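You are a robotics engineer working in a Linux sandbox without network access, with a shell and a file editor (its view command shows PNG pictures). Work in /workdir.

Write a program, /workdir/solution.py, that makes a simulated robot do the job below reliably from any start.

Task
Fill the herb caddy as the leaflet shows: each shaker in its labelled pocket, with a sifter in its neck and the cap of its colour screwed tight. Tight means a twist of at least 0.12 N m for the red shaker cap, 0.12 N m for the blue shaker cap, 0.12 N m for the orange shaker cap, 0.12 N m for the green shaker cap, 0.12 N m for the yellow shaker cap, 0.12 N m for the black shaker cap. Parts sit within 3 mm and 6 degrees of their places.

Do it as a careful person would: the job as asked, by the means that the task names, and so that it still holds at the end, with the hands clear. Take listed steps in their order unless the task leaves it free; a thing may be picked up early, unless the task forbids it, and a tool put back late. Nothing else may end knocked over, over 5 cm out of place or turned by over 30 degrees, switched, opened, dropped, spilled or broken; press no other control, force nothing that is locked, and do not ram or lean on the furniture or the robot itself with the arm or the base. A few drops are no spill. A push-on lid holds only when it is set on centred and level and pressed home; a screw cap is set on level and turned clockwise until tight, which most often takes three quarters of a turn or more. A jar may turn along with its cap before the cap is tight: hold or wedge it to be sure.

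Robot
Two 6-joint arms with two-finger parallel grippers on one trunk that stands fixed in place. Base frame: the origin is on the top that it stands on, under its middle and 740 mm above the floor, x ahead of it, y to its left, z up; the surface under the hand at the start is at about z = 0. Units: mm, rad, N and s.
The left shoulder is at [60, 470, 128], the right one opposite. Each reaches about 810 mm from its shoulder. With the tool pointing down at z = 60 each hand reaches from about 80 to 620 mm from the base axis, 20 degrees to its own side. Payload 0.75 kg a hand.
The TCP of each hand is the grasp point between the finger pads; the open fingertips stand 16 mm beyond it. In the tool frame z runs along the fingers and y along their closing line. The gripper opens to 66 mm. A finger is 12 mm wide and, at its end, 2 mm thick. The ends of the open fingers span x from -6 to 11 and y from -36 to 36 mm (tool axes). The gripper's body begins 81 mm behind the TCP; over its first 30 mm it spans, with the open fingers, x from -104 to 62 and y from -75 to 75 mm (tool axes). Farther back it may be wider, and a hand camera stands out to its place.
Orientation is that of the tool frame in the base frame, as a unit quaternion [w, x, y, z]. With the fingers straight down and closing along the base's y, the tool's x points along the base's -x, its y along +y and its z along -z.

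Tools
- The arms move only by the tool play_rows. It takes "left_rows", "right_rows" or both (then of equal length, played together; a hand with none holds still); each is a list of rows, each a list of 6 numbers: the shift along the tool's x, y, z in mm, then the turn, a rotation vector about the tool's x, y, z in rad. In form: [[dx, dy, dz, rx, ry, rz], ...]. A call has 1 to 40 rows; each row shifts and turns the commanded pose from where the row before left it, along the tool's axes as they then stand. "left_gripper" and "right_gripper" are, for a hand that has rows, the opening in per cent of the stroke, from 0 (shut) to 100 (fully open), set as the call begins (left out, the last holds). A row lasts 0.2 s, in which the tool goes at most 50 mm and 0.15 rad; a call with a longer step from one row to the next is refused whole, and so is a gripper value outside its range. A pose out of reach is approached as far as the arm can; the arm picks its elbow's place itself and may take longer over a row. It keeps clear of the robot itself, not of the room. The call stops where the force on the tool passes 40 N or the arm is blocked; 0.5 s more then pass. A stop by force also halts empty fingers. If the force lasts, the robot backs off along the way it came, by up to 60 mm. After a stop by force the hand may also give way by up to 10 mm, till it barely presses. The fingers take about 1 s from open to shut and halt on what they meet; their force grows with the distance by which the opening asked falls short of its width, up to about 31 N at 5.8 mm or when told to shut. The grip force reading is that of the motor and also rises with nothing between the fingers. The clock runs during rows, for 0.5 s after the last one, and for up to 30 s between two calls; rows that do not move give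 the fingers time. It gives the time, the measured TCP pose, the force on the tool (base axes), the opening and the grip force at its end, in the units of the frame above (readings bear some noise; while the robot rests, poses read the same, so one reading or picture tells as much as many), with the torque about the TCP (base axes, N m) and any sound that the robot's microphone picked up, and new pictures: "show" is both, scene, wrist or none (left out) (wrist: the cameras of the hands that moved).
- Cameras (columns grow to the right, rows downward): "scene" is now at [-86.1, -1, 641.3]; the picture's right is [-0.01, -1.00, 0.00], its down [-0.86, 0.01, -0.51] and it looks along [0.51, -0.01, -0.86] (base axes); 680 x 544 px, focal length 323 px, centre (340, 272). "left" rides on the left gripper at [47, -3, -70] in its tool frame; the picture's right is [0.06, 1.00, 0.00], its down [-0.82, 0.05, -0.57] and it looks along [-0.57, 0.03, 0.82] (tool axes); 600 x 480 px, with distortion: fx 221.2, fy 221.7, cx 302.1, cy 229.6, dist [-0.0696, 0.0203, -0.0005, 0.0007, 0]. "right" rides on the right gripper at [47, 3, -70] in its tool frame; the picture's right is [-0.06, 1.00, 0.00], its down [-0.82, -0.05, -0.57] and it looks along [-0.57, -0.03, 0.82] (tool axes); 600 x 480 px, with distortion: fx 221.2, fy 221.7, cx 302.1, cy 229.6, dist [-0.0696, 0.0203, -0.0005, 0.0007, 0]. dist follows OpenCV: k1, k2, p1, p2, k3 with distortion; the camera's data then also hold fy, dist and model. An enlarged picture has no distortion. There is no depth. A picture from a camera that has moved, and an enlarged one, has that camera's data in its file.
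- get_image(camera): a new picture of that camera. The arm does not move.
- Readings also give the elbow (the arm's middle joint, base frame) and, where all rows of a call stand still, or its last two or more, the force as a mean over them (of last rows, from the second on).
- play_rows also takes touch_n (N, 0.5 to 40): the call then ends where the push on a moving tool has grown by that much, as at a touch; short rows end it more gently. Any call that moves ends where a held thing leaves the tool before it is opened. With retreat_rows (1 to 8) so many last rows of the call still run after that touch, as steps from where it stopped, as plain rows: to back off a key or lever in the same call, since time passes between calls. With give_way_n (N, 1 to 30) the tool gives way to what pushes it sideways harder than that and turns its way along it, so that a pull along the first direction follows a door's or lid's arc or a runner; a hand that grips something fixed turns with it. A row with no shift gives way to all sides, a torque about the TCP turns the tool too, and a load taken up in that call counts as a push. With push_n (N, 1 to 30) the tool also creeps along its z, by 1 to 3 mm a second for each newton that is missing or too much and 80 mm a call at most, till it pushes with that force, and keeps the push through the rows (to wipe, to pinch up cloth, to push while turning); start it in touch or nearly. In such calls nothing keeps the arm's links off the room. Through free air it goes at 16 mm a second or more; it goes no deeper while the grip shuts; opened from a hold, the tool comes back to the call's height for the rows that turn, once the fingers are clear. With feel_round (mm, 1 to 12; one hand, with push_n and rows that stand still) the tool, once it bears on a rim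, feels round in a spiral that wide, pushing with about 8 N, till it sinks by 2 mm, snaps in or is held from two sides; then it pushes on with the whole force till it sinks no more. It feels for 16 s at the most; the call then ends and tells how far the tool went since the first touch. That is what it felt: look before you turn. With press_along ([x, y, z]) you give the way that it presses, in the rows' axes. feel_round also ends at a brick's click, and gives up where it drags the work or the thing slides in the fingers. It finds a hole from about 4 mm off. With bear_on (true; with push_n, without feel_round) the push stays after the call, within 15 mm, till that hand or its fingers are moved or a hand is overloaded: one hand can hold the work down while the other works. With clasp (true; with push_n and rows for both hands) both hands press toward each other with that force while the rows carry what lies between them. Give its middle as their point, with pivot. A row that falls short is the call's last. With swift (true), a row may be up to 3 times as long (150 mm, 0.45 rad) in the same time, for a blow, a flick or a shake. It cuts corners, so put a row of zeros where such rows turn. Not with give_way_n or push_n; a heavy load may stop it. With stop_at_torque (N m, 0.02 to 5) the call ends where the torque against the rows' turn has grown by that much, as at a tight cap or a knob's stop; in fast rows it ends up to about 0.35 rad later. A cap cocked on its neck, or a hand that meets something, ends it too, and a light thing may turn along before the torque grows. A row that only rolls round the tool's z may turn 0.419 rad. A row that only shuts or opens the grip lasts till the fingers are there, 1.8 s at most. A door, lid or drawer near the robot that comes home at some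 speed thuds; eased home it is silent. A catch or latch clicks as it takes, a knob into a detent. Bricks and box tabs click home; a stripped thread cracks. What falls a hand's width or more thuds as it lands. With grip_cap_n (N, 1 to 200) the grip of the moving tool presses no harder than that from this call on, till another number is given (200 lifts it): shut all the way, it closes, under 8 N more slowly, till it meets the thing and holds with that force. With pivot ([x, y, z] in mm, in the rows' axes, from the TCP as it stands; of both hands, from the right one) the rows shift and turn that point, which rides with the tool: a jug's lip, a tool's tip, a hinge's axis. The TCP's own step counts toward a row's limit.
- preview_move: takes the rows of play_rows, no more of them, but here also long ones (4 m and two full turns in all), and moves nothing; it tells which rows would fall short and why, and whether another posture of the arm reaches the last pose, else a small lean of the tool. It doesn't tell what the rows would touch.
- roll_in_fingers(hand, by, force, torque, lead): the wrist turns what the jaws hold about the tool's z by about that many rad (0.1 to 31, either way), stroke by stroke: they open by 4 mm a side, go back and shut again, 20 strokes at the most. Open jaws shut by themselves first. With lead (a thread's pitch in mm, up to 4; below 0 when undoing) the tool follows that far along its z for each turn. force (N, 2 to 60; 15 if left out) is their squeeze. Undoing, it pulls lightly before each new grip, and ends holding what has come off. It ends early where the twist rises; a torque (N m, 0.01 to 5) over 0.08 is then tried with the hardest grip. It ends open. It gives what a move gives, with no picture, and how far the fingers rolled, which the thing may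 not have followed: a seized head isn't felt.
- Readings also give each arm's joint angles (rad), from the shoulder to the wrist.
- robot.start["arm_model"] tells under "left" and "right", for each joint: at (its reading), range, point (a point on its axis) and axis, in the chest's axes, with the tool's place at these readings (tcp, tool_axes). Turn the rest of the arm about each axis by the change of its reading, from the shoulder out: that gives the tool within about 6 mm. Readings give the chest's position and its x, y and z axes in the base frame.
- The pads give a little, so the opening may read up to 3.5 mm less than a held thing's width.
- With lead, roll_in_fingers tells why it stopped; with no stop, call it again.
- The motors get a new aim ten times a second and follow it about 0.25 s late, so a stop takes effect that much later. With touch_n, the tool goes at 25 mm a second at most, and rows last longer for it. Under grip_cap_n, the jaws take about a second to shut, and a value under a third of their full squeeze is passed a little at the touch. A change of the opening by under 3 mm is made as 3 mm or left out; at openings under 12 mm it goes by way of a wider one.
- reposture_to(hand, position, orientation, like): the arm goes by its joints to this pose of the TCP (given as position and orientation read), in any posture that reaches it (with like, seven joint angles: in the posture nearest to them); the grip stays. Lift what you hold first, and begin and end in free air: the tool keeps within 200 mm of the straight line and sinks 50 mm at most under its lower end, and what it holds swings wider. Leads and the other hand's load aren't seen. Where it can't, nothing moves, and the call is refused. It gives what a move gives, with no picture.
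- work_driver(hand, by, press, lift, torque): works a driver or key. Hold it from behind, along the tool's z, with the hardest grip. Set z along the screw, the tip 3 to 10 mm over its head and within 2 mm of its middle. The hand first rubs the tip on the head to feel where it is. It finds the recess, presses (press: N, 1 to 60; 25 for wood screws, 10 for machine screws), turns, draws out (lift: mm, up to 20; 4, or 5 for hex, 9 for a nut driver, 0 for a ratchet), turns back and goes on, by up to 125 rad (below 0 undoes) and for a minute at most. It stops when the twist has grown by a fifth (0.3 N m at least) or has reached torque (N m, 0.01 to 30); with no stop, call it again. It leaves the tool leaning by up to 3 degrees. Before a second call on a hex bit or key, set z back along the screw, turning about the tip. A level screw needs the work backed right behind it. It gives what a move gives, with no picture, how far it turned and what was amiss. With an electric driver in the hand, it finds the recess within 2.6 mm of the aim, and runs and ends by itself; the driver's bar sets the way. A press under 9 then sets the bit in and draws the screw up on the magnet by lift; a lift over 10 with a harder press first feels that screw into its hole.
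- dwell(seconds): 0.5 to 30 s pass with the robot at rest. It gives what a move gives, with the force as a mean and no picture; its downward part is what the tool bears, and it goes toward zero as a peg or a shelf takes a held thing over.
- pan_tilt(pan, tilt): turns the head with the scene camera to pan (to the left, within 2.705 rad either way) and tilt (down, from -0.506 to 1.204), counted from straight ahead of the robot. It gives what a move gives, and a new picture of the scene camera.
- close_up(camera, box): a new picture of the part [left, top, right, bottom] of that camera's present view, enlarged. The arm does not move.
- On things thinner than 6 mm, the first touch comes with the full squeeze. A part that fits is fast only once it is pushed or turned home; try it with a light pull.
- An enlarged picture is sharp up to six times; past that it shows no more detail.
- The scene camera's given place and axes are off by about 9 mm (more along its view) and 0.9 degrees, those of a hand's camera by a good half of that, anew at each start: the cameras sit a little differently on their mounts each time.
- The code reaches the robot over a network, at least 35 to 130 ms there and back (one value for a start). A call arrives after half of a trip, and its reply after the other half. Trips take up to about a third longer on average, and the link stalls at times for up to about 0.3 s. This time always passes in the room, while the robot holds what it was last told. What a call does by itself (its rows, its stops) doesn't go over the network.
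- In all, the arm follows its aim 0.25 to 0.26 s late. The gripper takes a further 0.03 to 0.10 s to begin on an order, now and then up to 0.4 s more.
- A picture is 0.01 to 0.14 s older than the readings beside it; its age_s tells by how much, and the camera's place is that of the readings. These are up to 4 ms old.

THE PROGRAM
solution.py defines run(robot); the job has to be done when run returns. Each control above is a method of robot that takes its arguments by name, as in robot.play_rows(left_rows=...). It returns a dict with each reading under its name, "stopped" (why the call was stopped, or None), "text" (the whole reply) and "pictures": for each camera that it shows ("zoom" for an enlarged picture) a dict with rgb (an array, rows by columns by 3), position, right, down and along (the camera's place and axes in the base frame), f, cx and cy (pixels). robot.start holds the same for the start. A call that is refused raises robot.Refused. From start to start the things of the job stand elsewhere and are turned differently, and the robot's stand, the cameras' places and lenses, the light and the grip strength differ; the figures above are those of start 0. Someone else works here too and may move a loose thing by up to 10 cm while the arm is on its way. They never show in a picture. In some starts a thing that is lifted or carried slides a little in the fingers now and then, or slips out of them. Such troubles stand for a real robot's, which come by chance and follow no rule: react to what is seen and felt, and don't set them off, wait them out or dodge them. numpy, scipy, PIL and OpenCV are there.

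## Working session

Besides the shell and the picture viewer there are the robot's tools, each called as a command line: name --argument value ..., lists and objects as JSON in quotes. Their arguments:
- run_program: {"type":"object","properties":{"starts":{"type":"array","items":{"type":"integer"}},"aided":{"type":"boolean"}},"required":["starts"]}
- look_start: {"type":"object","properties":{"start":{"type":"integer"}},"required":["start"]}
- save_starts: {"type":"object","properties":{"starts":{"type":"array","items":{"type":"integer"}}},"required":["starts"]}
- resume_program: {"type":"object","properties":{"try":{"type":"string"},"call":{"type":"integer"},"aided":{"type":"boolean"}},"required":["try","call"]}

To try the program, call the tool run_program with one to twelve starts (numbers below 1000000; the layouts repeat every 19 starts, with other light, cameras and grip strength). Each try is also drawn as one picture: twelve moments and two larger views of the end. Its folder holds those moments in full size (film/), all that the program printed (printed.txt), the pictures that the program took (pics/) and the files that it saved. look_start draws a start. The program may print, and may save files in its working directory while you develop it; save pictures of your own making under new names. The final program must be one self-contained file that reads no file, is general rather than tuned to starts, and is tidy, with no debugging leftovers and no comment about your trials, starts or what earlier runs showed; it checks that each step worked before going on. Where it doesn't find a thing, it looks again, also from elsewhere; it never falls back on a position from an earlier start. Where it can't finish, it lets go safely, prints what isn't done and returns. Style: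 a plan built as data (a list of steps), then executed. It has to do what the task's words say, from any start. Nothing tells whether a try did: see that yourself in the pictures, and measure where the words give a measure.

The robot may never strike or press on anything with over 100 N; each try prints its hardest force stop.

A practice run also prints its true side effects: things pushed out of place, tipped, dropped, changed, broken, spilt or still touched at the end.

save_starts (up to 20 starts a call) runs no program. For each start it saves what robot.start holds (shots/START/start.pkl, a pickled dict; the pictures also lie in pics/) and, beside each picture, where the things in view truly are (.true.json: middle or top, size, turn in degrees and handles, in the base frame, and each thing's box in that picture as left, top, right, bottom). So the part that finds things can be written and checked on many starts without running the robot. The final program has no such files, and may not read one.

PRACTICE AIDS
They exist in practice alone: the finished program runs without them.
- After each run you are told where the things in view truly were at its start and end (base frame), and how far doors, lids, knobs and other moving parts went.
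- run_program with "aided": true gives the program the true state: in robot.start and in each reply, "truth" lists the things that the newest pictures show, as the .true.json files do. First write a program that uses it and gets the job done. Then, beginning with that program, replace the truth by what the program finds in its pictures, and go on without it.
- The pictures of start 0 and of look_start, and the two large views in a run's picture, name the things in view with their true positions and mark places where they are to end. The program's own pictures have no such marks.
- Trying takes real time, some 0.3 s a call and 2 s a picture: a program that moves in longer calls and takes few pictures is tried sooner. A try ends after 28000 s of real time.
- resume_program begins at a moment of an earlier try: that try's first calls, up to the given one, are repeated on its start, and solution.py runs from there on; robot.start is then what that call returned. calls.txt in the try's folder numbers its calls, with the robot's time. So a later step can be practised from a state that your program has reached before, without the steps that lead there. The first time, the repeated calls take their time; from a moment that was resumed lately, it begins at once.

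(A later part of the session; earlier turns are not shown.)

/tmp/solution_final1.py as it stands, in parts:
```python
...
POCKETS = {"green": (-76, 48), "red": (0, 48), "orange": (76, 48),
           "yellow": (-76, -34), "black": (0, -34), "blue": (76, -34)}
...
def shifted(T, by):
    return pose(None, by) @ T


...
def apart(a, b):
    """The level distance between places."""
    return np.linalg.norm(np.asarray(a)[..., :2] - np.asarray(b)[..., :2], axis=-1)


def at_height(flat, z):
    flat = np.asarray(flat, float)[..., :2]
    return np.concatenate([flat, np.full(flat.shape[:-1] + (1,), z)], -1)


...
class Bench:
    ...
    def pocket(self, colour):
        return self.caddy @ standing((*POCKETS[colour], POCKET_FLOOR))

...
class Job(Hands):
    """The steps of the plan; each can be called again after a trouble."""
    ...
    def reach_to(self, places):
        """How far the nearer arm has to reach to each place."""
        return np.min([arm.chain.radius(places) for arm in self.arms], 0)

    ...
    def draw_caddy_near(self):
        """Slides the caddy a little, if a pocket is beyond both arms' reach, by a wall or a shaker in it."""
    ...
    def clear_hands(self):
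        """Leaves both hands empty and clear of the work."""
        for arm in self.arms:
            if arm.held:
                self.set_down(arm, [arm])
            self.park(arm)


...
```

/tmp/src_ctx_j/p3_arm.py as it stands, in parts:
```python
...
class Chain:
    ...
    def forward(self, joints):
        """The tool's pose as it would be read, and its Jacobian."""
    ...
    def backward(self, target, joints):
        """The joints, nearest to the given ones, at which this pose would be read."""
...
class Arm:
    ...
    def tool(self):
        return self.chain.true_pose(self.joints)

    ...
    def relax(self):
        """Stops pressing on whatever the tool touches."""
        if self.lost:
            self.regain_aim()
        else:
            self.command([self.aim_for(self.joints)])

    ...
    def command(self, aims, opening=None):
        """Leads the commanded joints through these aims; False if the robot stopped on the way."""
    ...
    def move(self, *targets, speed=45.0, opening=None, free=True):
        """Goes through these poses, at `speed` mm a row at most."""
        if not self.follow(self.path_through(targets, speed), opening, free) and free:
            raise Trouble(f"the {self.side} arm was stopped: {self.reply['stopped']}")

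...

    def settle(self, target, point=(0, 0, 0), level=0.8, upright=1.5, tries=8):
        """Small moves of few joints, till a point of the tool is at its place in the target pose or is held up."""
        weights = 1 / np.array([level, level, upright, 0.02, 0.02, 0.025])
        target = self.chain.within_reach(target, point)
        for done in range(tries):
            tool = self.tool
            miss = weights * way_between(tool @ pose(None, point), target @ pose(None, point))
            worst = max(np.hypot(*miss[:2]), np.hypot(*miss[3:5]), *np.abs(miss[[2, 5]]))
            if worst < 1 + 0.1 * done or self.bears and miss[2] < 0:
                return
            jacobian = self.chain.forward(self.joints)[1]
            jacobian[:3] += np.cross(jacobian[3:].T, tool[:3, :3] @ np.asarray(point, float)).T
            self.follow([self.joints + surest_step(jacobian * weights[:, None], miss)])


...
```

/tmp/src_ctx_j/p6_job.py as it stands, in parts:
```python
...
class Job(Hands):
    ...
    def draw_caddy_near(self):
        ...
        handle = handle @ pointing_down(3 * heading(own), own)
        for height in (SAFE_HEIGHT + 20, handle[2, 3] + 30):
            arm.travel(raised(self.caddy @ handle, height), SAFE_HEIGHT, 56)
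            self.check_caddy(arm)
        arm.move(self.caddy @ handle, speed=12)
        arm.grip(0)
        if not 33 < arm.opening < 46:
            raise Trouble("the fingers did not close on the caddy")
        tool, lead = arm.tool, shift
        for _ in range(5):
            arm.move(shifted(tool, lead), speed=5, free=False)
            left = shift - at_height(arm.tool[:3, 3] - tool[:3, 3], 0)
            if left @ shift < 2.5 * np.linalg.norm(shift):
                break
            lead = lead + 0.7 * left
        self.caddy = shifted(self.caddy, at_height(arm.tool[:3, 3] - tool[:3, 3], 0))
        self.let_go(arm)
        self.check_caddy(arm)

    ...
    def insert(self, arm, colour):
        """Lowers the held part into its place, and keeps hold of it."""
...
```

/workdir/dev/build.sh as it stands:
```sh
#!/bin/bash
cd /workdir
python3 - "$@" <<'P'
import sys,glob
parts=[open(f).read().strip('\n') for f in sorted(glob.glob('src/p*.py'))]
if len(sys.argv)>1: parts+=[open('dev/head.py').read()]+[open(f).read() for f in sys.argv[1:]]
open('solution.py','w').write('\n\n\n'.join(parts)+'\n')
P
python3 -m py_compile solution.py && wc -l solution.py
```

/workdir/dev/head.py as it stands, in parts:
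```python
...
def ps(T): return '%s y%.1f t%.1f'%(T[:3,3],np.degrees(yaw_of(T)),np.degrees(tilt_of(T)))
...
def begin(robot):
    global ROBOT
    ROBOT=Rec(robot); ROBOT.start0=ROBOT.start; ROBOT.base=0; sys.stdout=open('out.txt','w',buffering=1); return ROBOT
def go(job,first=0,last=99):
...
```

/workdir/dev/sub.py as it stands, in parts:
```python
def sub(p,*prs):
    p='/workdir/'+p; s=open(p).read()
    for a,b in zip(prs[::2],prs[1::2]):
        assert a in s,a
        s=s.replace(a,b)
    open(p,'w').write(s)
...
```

```bash
cd /workdir && cat src/p4_bench.py; cat dev/full.py; ls dev
```

```text
# ------------------------------------------------------------------ what stands where

Thing = namedtuple("Thing", "kind colour pose")
Post = namedtuple("Post", "place radius top")

ZONES = [((60, -250), (560, 250)), ((60, 90), (560, 530)), ((60, -530), (560, -90))]
PARKING, SAFE_HEIGHT, TRAY_RIM = np.array([300.0, 400.0, 220.0]), 132.0, 16.0
# The room that is kept beside a carried thing, and under it, since it may slide in the fingers.
SIDE_ROOM, ROOM_BELOW = 12.0, 18.0
MAST, MAST_RADIUS = (0, 0), 35.0
# The views that calibrate an arm: distance, roll, lean outward and sideways.
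CALIBRATION_VIEWS = [(190, 0, (0, 0)), (230, -0.9, (0, 0.25)), (200, -1.8, (0, 0)), (240, -2.6, (0.2, -0.2)),
                     (180, -0.3, (-0.2, -0.25)), (240, 0.8, (0.35, 0)), (190, 1.6, (0, 0.15)), (230, 2.6, (0, 0))]
# Where the left hand looks for what the head does not find; the right one does so on its own side.
LOOKOUTS = [(200, 90), (400, 90), (450, 280), (250, 280), (400, 460)]
SEARCH_ROLLS = (0.0, 2.0, -2.0)
# How far a pose may be from what is expected: a shift and a turn.
UNCALIBRATED = (30, 30, 15, 0.1, 0.1, 0.2)
FROM_AFAR = (8, 8, 2.5, 0.006, 0.006, 0.2)
STANDING = (8, 8, 2.5, 0.004, 0.004, 0.2)
LYING = (8, 8, 3.0, 0.05, 0.05, 0.2)
NEAR_BY = (3, 3, 0.7, 0.002, 0.002, 0.02)
IN_POCKET = (0.8, 0.8, 0.4, 0.004, 0.004, 0.04)
FALLEN = (8, 8, 8, 0.25, 0.25, 0.25)
FALLEN_AFAR = (4, 4, 4, 0.1, 0.1, 0.1)


def bodies_of(things):
    return [carried(thing.pose, body_of(thing.kind)) for thing in things]


def place_of(thing):
    return middle_of(thing.kind, thing.pose)


def doubt_of(thing):
    """How far a loose thing may be from where it was last seen."""
    if slant_of(thing.pose) > LEANING:
        return FALLEN
    return STANDING if slant_of(thing.pose) < 0.04 else LYING


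def pitch_of(seat):
    """How far a held thing's top is turned from the wrist towards the hand's camera."""
    return float(np.arctan2(seat[0, 2], -seat[2, 2]))


def askew(held):
    return abs(pitch_of(held.pose)) > 0.15


def fingers_on(arm, kind):
    """Whether the shut fingers stand as far apart as such a thing is wide."""
    return abs(arm.opening + 1.5 - KINDS[kind].width) < 4


def on_table(T):
    return standing(at_height(T[:3, 3], 0), yaw_of(T))


def sits(thing, place):
    """Whether a thing, as it is seen, stands level at this place and not above it."""
    return (apart(thing.pose[:3, 3], place[:3, 3]) < (6 if thing.kind == "cap" else 4.5)
            and thing.pose[2, 3] < place[2, 3] + 3.5 and slant_of(thing.pose) < 0.14)


class Bench:
    """The arms, and what is known of the things on the table."""

    def __init__(self, robot):
        self.robot = robot
        self.arms = [Arm(robot, side) for side in ("right", "left")]
        self.levelling = None
        self.overview = None
        self.caddy = None
        self.caddy_home = None
        self.loose = []
        self.seated = {}
        self.hints = []
        self.mistaken = []
        self.bumps = []
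        self.balked = []
        self.calibration_views = deque(CALIBRATION_VIEWS)
        self.search_rolls = deque(SEARCH_ROLLS)

    def nearer_arm(self, place):
        return min(self.arms, key=lambda arm: arm.chain.radius(place))

    # -- looking from the head

    def park(self, arm):
        place = PARKING * arm.mirror
        if np.linalg.norm(arm.tool[:3, 3] - place) > 25:
            arm.travel(pointing_down(place, bearing(place - arm.chain.shoulder)), 180)

    def use(self, arm):
        """Gets the other arm out of this one's way."""
        for other in self.arms:
            if other is not arm:
                self.park(other)
        return arm

    def scene(self, zone=None):
        """A picture of the scene camera, or a close-up of a zone of the table."""
        if zone is None:
            picture = self.robot.get_image(camera="scene")["pictures"]["scene"]
        else:
            box = self.overview.box_round(at_height(grid(*zip(*zone)), 20))
            picture = self.robot.close_up(camera="scene", box=box)["pictures"]["zoom"]
        gains = balance_of(picture["rgb"])
        levelling = np.eye(4) if self.levelling is None else self.levelling
        return View(picture, levelling @ camera_pose(picture), np.ones(3) if gains is None else gains)

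    def survey(self):
        """Finds the caddy and all loose things anew, with both arms out of the way."""
        for arm in sorted(self.arms, key=lambda arm: abs(arm.tool[1, 3])):
            self.park(arm)
        self.overview = self.scene()
        views = [self.scene(ZONES[0])]
        if not self.seated:
            self.sight_caddy(views[0])
        views += [self.scene(zone) for zone in ZONES[1:]]
        self.loose, self.hints = [], self.loose
        self.gather([(view, *zone, 2.0) for view, zone in zip(views, ZONES)], FROM_AFAR, FALLEN_AFAR)

    def missing(self):
        """The parts that are neither known on the table, nor in a hand, nor in their places."""
        held = [arm.held for arm in self.arms if arm.held]
        known = [thing[:2] for thing in self.loose + self.things_in_caddy() + held]
        parts = [(kind, colour) for kind in ("shaker", "cap") for colour in POCKETS if (kind, colour) not in known]
        return parts + [("sifter", None)] * (sum(kind == "sifter" for kind, _ in known) < len(POCKETS))

    def gather(self, sights, upright, fallen):
        """Notes the missing parts that plainly stand in some views, each given with two corners and a floor.

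        What else is like a missing part, in the rest of the views, is kept as a hint.
        """
        def fits(finder, part, doubt, known):
            found = []
            for view, low, high, floor in sights:
                hidden = [body for body in bodies_of(known) if floor < 50 or body[:, 2].max() > floor + 15]
                found += finder(view.without(hidden), *part, low, high, doubt, floor)
            return sorted(found, key=backing, reverse=True)

        standing_fits = {part: fits(find, part, upright, self.things_in_caddy()) for part in self.missing()}
        for part, found in standing_fits.items():
            for fit in found:
                if fit.seen > 0.7 and self.is_new(Thing(*part, fit.pose)):
                    self.note(Thing(*part, fit.pose))
        for part in self.missing():
            found = standing_fits[part] + fits(find_fallen, part, fallen, self.things_in_caddy() + self.loose)
            hints = []
            for fit in sorted(found, key=likelihood, reverse=True):
                if len(hints) < 3 and self.is_new(Thing(*part, fit.pose), self.mistaken + hints):
                    hints.append(Thing(*part, fit.pose))
            self.hints += sorted(hints, key=lambda hint: slant_of(hint.pose) > LEANING)

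    def is_new(self, thing, tried=()):
        """Whether a thing is a missing part, at a place where one can lie and none is known or has been tried."""
        taken = self.loose + [other for other in self.things_in_caddy() if other.kind == thing.kind]
        taken += [other for other in tried if other[:2] == thing[:2]]
        return (thing[:2] in self.missing() and self.can_lie(thing)
                and all(np.linalg.norm(place_of(thing) - place_of(other)) > 22 for other in taken))

    def can_lie(self, thing):
        """Whether a thing at this pose would rest on the table or the caddy, clear of the robot."""
        place, bottom = place_of(thing), bottom_of(thing.kind, thing.pose)
        lowest = POCKET_FLOOR if self.caddy_gap(place) < 0 else 0
        highest = POCKET_FLOOR + SCREWED_DOWN + CAP_TOP if self.caddy_gap(place) < 10 else TRAY_RIM
        return (lowest - 6 < bottom < highest + 6
                and all(apart(place, post.place) > post.radius for post in self.own_posts()))

    def note(self, thing):
        """Keeps a found part: as seated if it has fallen into its place, or else as loose."""
        kind = thing.kind
        below = {"sifter": "shaker", "cap": "sifter"}.get(kind)
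        for colour in POCKETS if kind == "sifter" else [thing.colour]:
            if (below is None or (below, colour) in self.seated) and sits(thing, self.seat_for(kind, colour)):
                self.seat(kind, colour, yaw_of(thing.pose))
                return
        self.loose.append(thing)

    def seat(self, kind, colour, yaw):
        self.seated[kind, colour] = inverse(self.caddy) @ standing(self.seat_for(kind, colour)[:3, 3], yaw)

    def forget(self, thing):
        self.loose = [other for other in self.loose if other is not thing]

    def sight_caddy(self, view):
        """Finds the empty caddy; the first time, its level top sets the scene camera straight."""
        first = self.levelling is None
        fits = find(view, "caddy", None, *ZONES[0], (30, 30, 12, 0.02, 0.02, 0.2) if first else STANDING, 0.0)
        if not fits:
            raise Trouble("the caddy is not to be seen")
        seen = fits[0].pose
        if first:
            eye = view.camera[:3, 3]
            rotation = turn(yaw_of(seen) * UP) @ seen[:3, :3].T
            levelling = pose(rotation, eye - rotation @ eye)
            self.levelling = shifted(levelling, -(levelling @ seen)[2, 3] * UP)
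            seen = self.levelling @ seen
            self.caddy_home = seen[:3, 3]
            for each in (view, self.overview):
                each.camera = self.levelling @ each.camera
        self.caddy = on_table(seen)

    # -- looking from the hand

    def calibrate(self, side):
        """Learns the errors of an arm's readings from the caddy's labels, seen from several sides."""
        arm = self.use(next(arm for arm in self.arms if arm.side == side))
        chain, sightings, missed = arm.chain, [], 0
        for view in list(self.calibration_views):
            arm.travel(chain.looking_at(self.caddy[:3, 3] + CADDY_TOP * UP, *view), SAFE_HEIGHT)
            view, errors = arm.look(), chain.errors
            fit = find_near(view, "caddy", None, self.caddy, 50, UNCALIBRATED)
            sighting = fit and (arm.joints, inverse(view.camera) @ fit.pose, fit.firmness)
            if fit and chain.fit_errors([*sightings, sighting], self.caddy) < 6:
                sightings.append(sighting)
            else:
                chain.errors, missed = errors, missed + 1
            if missed > 2:
                chain.errors = np.zeros_like(errors)
                self.calibration_views.rotate(-2)
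                raise Trouble(f"the {arm.side} hand does not see the caddy where it was")

    def towards(self, arm, view, place, things=None):
        """The view, masked where a held thing, or a thing nearer than this place, is in the way."""
        eye = view.camera[:3, 3]
        if things is None:
            things = [thing for thing in self.loose + self.things_in_caddy()
                      if 25 < apart(place_of(thing), place) and apart(place_of(thing), eye) < apart(place, eye)]
        held = [arm.held._replace(pose=arm.tool @ arm.held.pose)] if arm.held else []
        return view.without(bodies_of(things + held))

    def examine(self, arm, thing):
        """A thing as the hand's camera finds it near its known place, however it lies, or None; and the view."""
        kind, colour, T = thing
        place = place_of(thing)
        view = self.towards(arm, arm.look(place + 55 * heading(np.arange(8) * np.pi / 4)), place)
        stood, floor = slant_of(T) < 0.04, bottom_of(kind, T) if self.caddy_gap(place) < 0 else 2.0
        fit = find_tipped(view, kind, colour, T if stood else standing(at_height(place, floor)), 20, STANDING)
        stands = fit and slant_of(fit.pose) < 0.04 and fit.seen >= CLEARLY_SEEN[kind]
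        if kind == "cap" or not (stood and stands):
            guess = None if stood else T
            others = find_fallen(view, kind, colour, place[:2] - 30, place[:2] + 30, FALLEN, floor, guess)
            others = [other for other in others if self.can_lie(thing._replace(pose=other.pose))
                      and (kind != "sifter" or other.seen >= 0.8) and (not stands or slant_of(other.pose) > 1)]
            if others and (fit is None or backing(others[0]) > 1.1 * backing(fit)):
                fit = others[0]
        if fit and kind == "cap" and tilt_of(fit.pose) < LEANING:
            fit = fit._replace(pose=right_way_up(view, fit.pose))
        return fit and thing._replace(pose=fit.pose), view

    def sight(self, arm, thing, within, doubt):
        """A thing as a close-up of the hand's camera shows it within some mm of its known pose, or None."""
        view = arm.look(carried(thing.pose, (1 + within / 20) * body_of(thing.kind) * [1, 1, 0.8]))
        fit = find_tipped(self.towards(arm, view, place_of(thing)), *thing, within, doubt)
        return fit and thing._replace(pose=fit.pose)

    def fit_caddy(self, arm, view, guess, doubt):
        """The caddy's pose as the hand sees it between the things in it, or None."""
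        view = self.towards(arm, view, guess[:3, 3], self.loose + self.things_in_caddy(guess))
        fit = fit_outline(view, "caddy", None, guess, doubt, (6, 4, 3, 2, 1.2, 0.8))
        return fit.pose if fit.seen >= LEAST_SEEN["caddy"] and fit.count >= 30 else None

    def check_caddy(self, arm):
        """Corrects the caddy's pose to what this hand sees; if it has gone, seeks it from higher up."""
        seen = self.fit_caddy(arm, arm.look(), on_table(self.caddy), NEAR_BY)
        if seen is None:
            self.seek_caddy(arm)
            raise Trouble("the caddy was not where it had been")
        self.caddy = seen

    def seek_caddy(self, arm):
        place = self.caddy[:3, 3]
        for roll in (0, 1.5, -1.5):
            arm.travel(arm.chain.looking_at(place, 310, roll), 180)
            view = arm.look()
            for rough in spot_caddy(view, None, place[:2] - 120, place[:2] + 120, 0.0):
                seen = self.fit_caddy(arm, view, rough, STANDING)
                if seen is not None:
                    self.caddy = seen
                    return

    def check_held(self, arm, doubted=False):
        """Measures how the held thing sits in the fingers; False if it is felt there but not made out."""
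        kind, colour, seat = arm.held
        view = arm.look(carried(arm.tool @ seat, 1.25 * body_of(kind)))
        fit = find_held(view, kind, colour, arm.tool @ seat, arm.tool, 1.1 if doubted or askew(arm.held) else 1.4)
        if fit is not None:
            arm.held = Thing(kind, colour, inverse(arm.tool) @ fit.pose)
        return fit is not None

    # -- room

    def things_in_caddy(self, caddy=None):
        caddy = self.caddy if caddy is None else caddy
        return [Thing(kind, colour, caddy @ seat) for (kind, colour), seat in self.seated.items()]

    def pocket(self, colour):
        return self.caddy @ standing((*POCKETS[colour], POCKET_FLOOR))

    def seat_for(self, kind, colour):
        if kind == "shaker":
            return self.pocket(colour)
        return standing(carried(self.caddy @ self.seated["shaker", colour], NECK * UP))

    def caddy_gap(self, points):
        """How far points are from the caddy, seen from above; below zero within it."""
        beyond = np.abs(carried(inverse(self.caddy), points)[..., :2]) - CADDY_HALF
        return np.linalg.norm(np.maximum(beyond, 0), axis=-1) + np.minimum(beyond.max(-1), 0)

    def own_posts(self):
        """Upright cylinders round the robot's mast and the feet of its arms."""
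        feet = [Post(arm.chain.shoulder, *size) for arm in self.arms for size in ((80, 180), (112, 22))]
        return [Post(MAST, MAST_RADIUS, 700), Post(MAST, 50, 20), *feet]

    def posts(self):
        """Upright cylinders round all that stands on the table."""
        posts = self.own_posts() + self.bumps
        things = self.loose + self.things_in_caddy()
        for thing, body in zip(things, bodies_of(things)):
            posts.append(Post(place_of(thing), apart(body, place_of(thing)).max(), body[:, 2].max()))
        return posts

    def clearance(self, points, but):
        """The least gap between these points and all things except the ones at one place."""
        gaps = [np.maximum(self.caddy_gap(points), points[:, 2] - CADDY_TOP)]
        gaps += [np.maximum(apart(points, post.place) - post.radius, points[:, 2] - post.top)
                 for post in self.posts() if but is None or apart(post.place, but) > 15]
        return float(np.min(gaps))

    def headroom(self, arm, places):
        """How high the TCP has to be at each place for the hand and its load to pass over all there."""
        rings = [(np.hypot(*arm.load[:, :2].T).max(), arm.load[:, 2].max())]
        rings += [(np.hypot(x, y), z) for x, y, z in hand(arm.opening) if y >= 0]
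        anywhere = max([TRAY_RIM] + [KINDS[kind].top + 4 for kind, _ in self.missing()])
        tops = [(self.caddy_gap(places), CADDY_TOP), (np.zeros(len(places)), anywhere)]
        tops += [(apart(places, post.place) - post.radius, post.top) for post in self.posts()]
        return ROOM_BELOW + np.max([np.where(gap < radius + SIDE_ROOM, top + depth, 0)
                                    for gap, top in tops for radius, depth in rings], 0)

    def bare(self, points):
        """Whether the last survey showed bare table at each of these points."""
        return self.overview.share("table", points) > 0.4

    def open_table(self, points):
        """How far each point is from the nearest spot that is not bare table, such as a tray's rim."""
        corner, cell = np.array([-120, -600]), 4
        spots = at_height(grid(np.arange(corner[0], 600, cell), np.arange(corner[1], 600, cell)), 0)
        bare = cv2.medianBlur((self.bare(spots) & self.bare(spots + TRAY_RIM * UP)).astype(np.uint8), 3)
        gaps = cell * cv2.distanceTransform(np.pad(bare, 1), cv2.DIST_L2, 5)[1:-1, 1:-1]
        i, j = np.moveaxis(np.clip(np.round((points[..., :2] - corner) / cell), 0, np.array(bare.shape) - 1), -1, 0)
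        return gaps[i.astype(int), j.astype(int)]
def run(robot):
    robot=begin(robot); go(Job(robot))
a1.py
a2.py
a3.py
a4.py
a5.py
a6.py
a7.py
a8.py
build.sh
cal.pkl
chk.py
cmpb.py
d1.py
d2.py
d3.py
d4.py
d5.py
d6.py
d7.py
e1.py
e10.py
e11.py
e12.py
e13.py
e14.py
e15.py
e16.py
e17.py
e18.py
e19.py
e2.py
e20.py
e21.py
e3.py
e4.py
e5.py
e6.py
e7.py
e8.py
e9.py
f1.py
f2.py
fb.py
fb2.py
fc.py
fill.py
full.py
fv.py
fx.py
g1.py
g2.py
g3.py
g4.py
g5.py
g6.py
h1.py
h2.py
h3.py
h4.py
h5.py
h6.py
h7.py
h8.py
h9.py
hd.py
head.py
ht.py
ht2.py
hv.py
j1.py
j2.py
j3.py
j4.py
j5.py
j6.py
jl.py
k1.py
m1.py
m2.py
m3.py
m4.py
m5.py
mont.py
offs.py
ol.py
pr.py
pv.py
rep.py
s1.py
s2.py
slides.py
sub.py
sum.sh
t1.py
t10.py
t11.py
t12.py
t13.py
t14.py
t15.py
t16.py
t2.py
t3.py
t4.py
t5.py
t6.py
t7.py
t8.py
t9.py
tw.py
tw2.py
ud.py
v0.py
va.py
vr.py
vr2.py
x0.py
x1.py
y1.py
y2.py
y3.py
z1.py
z3.py
z4.py
z5.py
z6.py
```

```bash
cd /workdir && cp -r src /tmp/src_ctx_k0 && python3 - <<'P'
import sys; sys.path.insert(0,'dev')
from sub import sub
sub('src/p3_arm.py','''    def settle(self, target''','''    def drag(self, shift):
        """Slides what the hand grips over the table, in short steps since it may stick and then give way."""
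        goal = self.tool[:3, 3] + shift
        self.relax()
        for _ in range(40):
            left = at_height(goal - self.tool[:3, 3], 0)
            distance = np.linalg.norm(left)
            aim = shifted(self.chain.forward(self.aim)[0], 0.6 * left / max(distance / 8, 1))
            if distance < 2.5 or not self.command([self.chain.backward(aim, self.aim)]):
                return

    def settle(self, target''')
sub('src/p6_job.py','''        tool, lead = arm.tool, shift
        for _ in range(5):
            arm.move(shifted(tool, lead), speed=5, free=False)
            left = shift - at_height(arm.tool[:3, 3] - tool[:3, 3], 0)
            if left @ shift < 2.5 * np.linalg.norm(shift):
                break
            lead = lead + 0.7 * left
        self.caddy = shifted(self.caddy, at_height(arm.tool[:3, 3] - tool[:3, 3], 0))
''','''        start = arm.tool[:3, 3]
        arm.drag(shift)
        self.caddy = shifted(self.caddy, at_height(arm.tool[:3, 3] - start, 0))
''')
P
cat dev/head.py
```

```text
# ---- dev only
import sys, pickle, time as _time
np.set_printoptions(precision=1, suppress=True, linewidth=200)
class Rec:
    def __init__(s, robot):
        s._r=robot; s.start=robot.start; s.Refused=robot.Refused; s.n=0; s.truth=robot.start.get('truth'); s.t=0; s.log=open('moves.txt','w',buffering=1); s.jl=open('joints.pkl','wb')
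    def __getattr__(s,name):
        f=getattr(s._r,name)
        def g(**k):
            if s.n>1800: raise SystemExit('call cap')
            r=f(**k); s.n+=1
            if name in('get_image','close_up') and k['camera']!='scene' and s.n<40:
                print('keys',[a for a in r if 'joint' in a],file=s.log)
            if r.get('truth'):
                s.truth=r['truth']
            s.t=r.get('time',s.t)
            side=k.get('hand') or ('left' if 'left_rows' in k else 'right' if 'right_rows' in k else None)
            if side and name!='preview_move':
                rows=k.get(side+'_rows',[]); o={a:b for a,b in k.items() if not a.endswith('_rows') and a not in('hand','position','orientation','like')}
                snd=[(a,b) for a,b in r.items() if 'sound' in a or 'heard' in a]
                print(s.n,s.t,name[:4],side,len(rows),o,r[side+'_position'],'q7',r[side+'_joint angles'][6],'F',r[side+'_wrist_force'],'Mz',r[side+'_moment'][2],'op',r[side+'_opening'],r[side+'_grasp_force'],r['stopped'] or '',snd or '',file=s.log)
                if 'feel_round' in k: print('    FEEL',s.n,[l for l in r['text'].split('\n') if 'touch' in l or 'felt' in l][:1])
                if r['stopped'] and 'stop_at_torque' not in k or snd: print('    !!',s.n,r['stopped'],snd)
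            return r
        return g
def tr(robot,name): return [t for t in (robot.truth or []) if name in t['name']]
def deg(a): return np.round(np.degrees(a),2)
def ps(T): return '%s y%.1f t%.1f'%(T[:3,3],np.degrees(yaw_of(T)),np.degrees(tilt_of(T)))
def err(a,T): return np.round(way_between(T,a.tool)*[1,1,1,57.3,57.3,57.3],1)
def dump_state(b,name,step=None):
    robot=ROBOT
    d={k:v for k,v in b.__dict__.items() if k not in('robot','arms','loose','overview')}; d['mistaken']=[tuple(t) for t in d['mistaken']]; d['hints']=[tuple(t) for t in d['hints']]; d['bumps']=[tuple(t) for t in d['bumps']]
    d=dict(own=d,step=step,call=robot.n+robot.base,start={k:v for k,v in robot.start0.items() if k!='truth'},loose=[tuple(t) for t in b.loose],overview=b.overview and {**b.overview.__dict__,'maps':{},'image':b.overview.image.astype('f2')},
           arms=[dict(errors=a.chain.errors,aim=a.aim,lag=a.lag,lost=a.lost,held=a.held and tuple(a.held),gains=a.gains,joints=a.joints,opening=a.opening) for a in b.arms])
    pickle.dump(d,open(name+'.pkl','wb'))
def load_state(robot,path):
    d=pickle.load(open(path,'rb')); robot.start=robot.start0=d['start']; b=Job(robot); robot.base=d.get('call',0)
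    b.__dict__.update(d.get('own') or {k:d[k] for k in('levelling','caddy','seated')}); b.loose=[Thing(*t) for t in d['loose']]; b.mistaken=[Thing(*t) for t in b.mistaken]; b.hints=[Thing(*t) for t in b.hints]; b.bumps=[Post(*t) for t in b.bumps]
    b.overview=View.__new__(View); b.overview.__dict__.update(d['overview']); b.overview.image=b.overview.image.astype('f4')
    for a,x in zip(b.arms,d['arms']):
        a.chain.errors=x.pop('errors'); h=x.pop('held'); a.__dict__.update(x); a.held=h and Thing(*h)
    return b,d.get('step')
def _save_fit(view,kind,colour,guess,within,doubt,f):
    pickle.dump(dict(kind=kind,colour=colour,guess=guess,within=within,doubt=doubt,fit=f and tuple(f),view={**view.__dict__,'maps':{},'image':view.image.clip(0,255).astype('u1'),'clear':view.clear.astype('u1')}),open('fit_%04d_%s.pkl'%(ROBOT.n,kind),'wb'))
def _wrap():
    global find_near,find_tipped,find_held,find_fallen
    inner4=find_fallen
    def find_fallen(view,kind,colour,low,high,doubt,foot=2.0,guess=None):
        F=inner4(view,kind,colour,low,high,doubt,foot,guess)
        if high[0]-low[0]<70 and (kind!='cap' or F and slant_of(F[0].pose)>1 and F[0].seen>.7): print('        fallen',[(str(middle_of(kind,f.pose)),'%.0f s%.2f n%d'%(np.degrees(slant_of(f.pose)),f.seen,f.count)) for f in F[:2]])
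        return F
    inner3=find_held
    def find_held(view,kind,colour,guess,tool,trust):
        f=inner3(view,kind,colour,guess,tool,trust)
        print('      see',kind,colour,'w8','NONE' if f is None else '%s s%.2f n%d'%(way_between(guess,f.pose)*[1,1,1,57.3,57.3,57.3],f.seen,f.count),'#%d'%ROBOT.n)
        if f is None or f.seen<.62 or np.linalg.norm(way_between(guess,f.pose)[:3])>3: _save_fit(view,kind,colour,guess,8,None,f)
        return f
    inner=find_near; inner2=find_tipped; last=[None]
    def find_tipped(view,kind,colour,guess,within,doubt):
        f=inner2(view,kind,colour,guess,within,doubt)
        if f is not last[0]: print('        tipped','%s s%.2f n%d'%(way_between(guess,f.pose)*[1,1,1,57.3,57.3,57.3],f.seen,f.count))
        return f
    def find_near(view,kind,colour,guess,within,doubt):
        f=last[0]=inner(view,kind,colour,guess,within,doubt)
        if kind!='caddy' or f is None:
            print('      see',kind,colour,'w%d'%within,'NONE' if f is None else '%s s%.2f n%d'%(way_between(guess,f.pose)*[1,1,1,57.3,57.3,57.3],f.seen,f.count),'#%d'%ROBOT.n)
            if f is None or f.seen<.62 or np.linalg.norm(way_between(guess,f.pose)[:3])>(3 if within<10 else 12): _save_fit(view,kind,colour,guess,within,doubt,f)
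        return f
    def trace_(cls,name,after=None,when=None):
        fn=getattr(cls,name)
        def w(self,*a,**k):
            if when and not when(self): return fn(self,*a,**k)
            n=ROBOT.n; old=copy.copy(self.__dict__); r=fn(self,*a,**k)
            print('   ',name,after(self,old,r,*a) if after else '','#%d-%d'%(n,ROBOT.n)); return r
        setattr(cls,name,w)
    trace_(Bench,'check_caddy',lambda s,o,r,a:way_between(o['caddy'],s.caddy)[[0,1,2,5]]*[1,1,1,57.3])
    trace_(Bench,'seek_caddy',lambda s,o,r,a:ps(s.caddy))
    trace_(Bench,'check_held',lambda s,o,r,a,*k:ps(a.held.pose)+' p%.0f'%np.degrees(pitch_of(a.held.pose)))
    trace_(Hands,'search',lambda s,o,r:s.missing(),lambda s:s.missing())
    trace_(Bench,'gather',lambda s,o,r,*a:(s.missing(),[(t.kind,t.colour,str(place_of(t)),round(np.degrees(slant_of(t.pose)))) for t in s.hints if s.is_new(t,s.mistaken)]))
    trace_(Bench,'survey',lambda s,o,r:(s.missing(),[(t.kind,t.colour,str(place_of(t)),round(np.degrees(slant_of(t.pose)))) for t in s.loose if slant_of(t.pose)>.04]))
    trace_(Bench,'examine',lambda s,o,r,a,t:r[0] and (str(place_of(r[0])),'slant %.0f'%np.degrees(slant_of(r[0].pose))))
    trace_(Hands,'turning_place',lambda s,o,r,a:r)
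    trace_(Hands,'touch_down',lambda s,o,r,a,t:(str(place_of(r)),'slant %.0f'%np.degrees(slant_of(r.pose)),'pitch %.0f'%np.degrees(pitch_of(a.held.pose)),str(err(a,t))))
    trace_(Hands,'pick',lambda s,o,r,a,t:(a.side,t.kind,t.colour,ps(t.pose),a.opening))
    trace_(Hands,'set_down',lambda s,o,r,*a:ps(r.pose))
    trace_(Job,'best_slide',lambda s,o,r,p:(r,s.reach_to(np.array([s.pocket(c)[:3,3] for c in POCKETS])).max(),s.reach_to(np.array([s.pocket(c)[:3,3]+r for c in POCKETS])).max()))
    trace_(Job,'lower',lambda s,o,r,a,p,y:(r,str(way_between(p,a.tool@a.held.pose)[:5]*[1,1,1,57,57]),'r%.0f'%a.chain.radius(p[:3,3])))
    trace_(Arm,'dip',lambda s,o,r,d:('%.1f'%d,str((s.tool-s.chain.true_pose(o['joints']))[:3,3]),s.reply[s.side+'_wrist_force']))
    trace_(Job,'twist',lambda s,o,r,a,c:('TIGHT' if c in s.tight else 'loose','%.2f'%a.wrist))
    trace_(Job,'confirm',lambda s,o,r,a,k,c:ps(inverse(s.pocket(c))@r))
_wrap()
def _wrap2():
    inner=Arm.rows
    def rows(self,rows,opening=None,**o):
        before=self.joints.copy(); r=inner(self,rows,opening,**o); s=self.side
        pickle.dump(dict(n=ROBOT.n,side=s,aim=self.aim.copy(),before=before,joints=self.joints.copy(),lag=self.lag.copy(),lost=self.lost,held=self.held and self.held.kind,rows=len(rows),o=o,stopped=r['stopped'],
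            F=r[s+'_wrist_force'],M=r[s+'_moment'],J=self.chain.forward(self.joints)[1],T=self.chain.forward(self.joints)[0],raw=np.array(r[s+'_joint angles'])[JOINTS],read=read_pose(r,s),Traw=self.chain.forward(np.array(r[s+'_joint angles'])[JOINTS])[0],elbow=r[s+'_elbow']),ROBOT.jl); ROBOT.jl.flush()
        return r
    Arm.rows=rows
_wrap2()
def begin(robot):
    global ROBOT
    ROBOT=Rec(robot); ROBOT.start0=ROBOT.start; ROBOT.base=0; sys.stdout=open('out.txt','w',buffering=1); return ROBOT
def go(job,first=0,last=99):
    t0=_time.time()
    for i,step in list(enumerate(PLAN))[first:last]:
        print('STEP',i,step.words,'call',ROBOT.n+ROBOT.base,'t',ROBOT.t,'real %.0f'%(_time.time()-t0))
        if i: dump_state(job,'state_%02d'%i,i)
        if not carry_out(job,step):
            print('FAILED',step.words); carry_out(job,PLAN[-1]); return
        if i==0: print('  caddy',ps(job.caddy),'loose',len(job.loose))
    dump_state(job,'state_end',i+1); print('DONE call',ROBOT.n+ROBOT.base,'t',ROBOT.t,'real %.0f'%(_time.time()-t0))
```

```bash
cd /workdir && cat > dev/z7.py <<'P'
def run(robot):
    robot=begin(robot); job=Job(robot); go(job,0,3)
    job.draw_caddy_near()
    print('astray',apart(job.caddy[:3,3],job.caddy_home),'reach',job.reach_to(np.array([job.pocket(c)[:3,3] for c in POCKETS])).max(),ps(job.caddy))
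    job.clear_hands()
P
dev/build.sh dev/z7.py
```

```text
2364 solution.py
```

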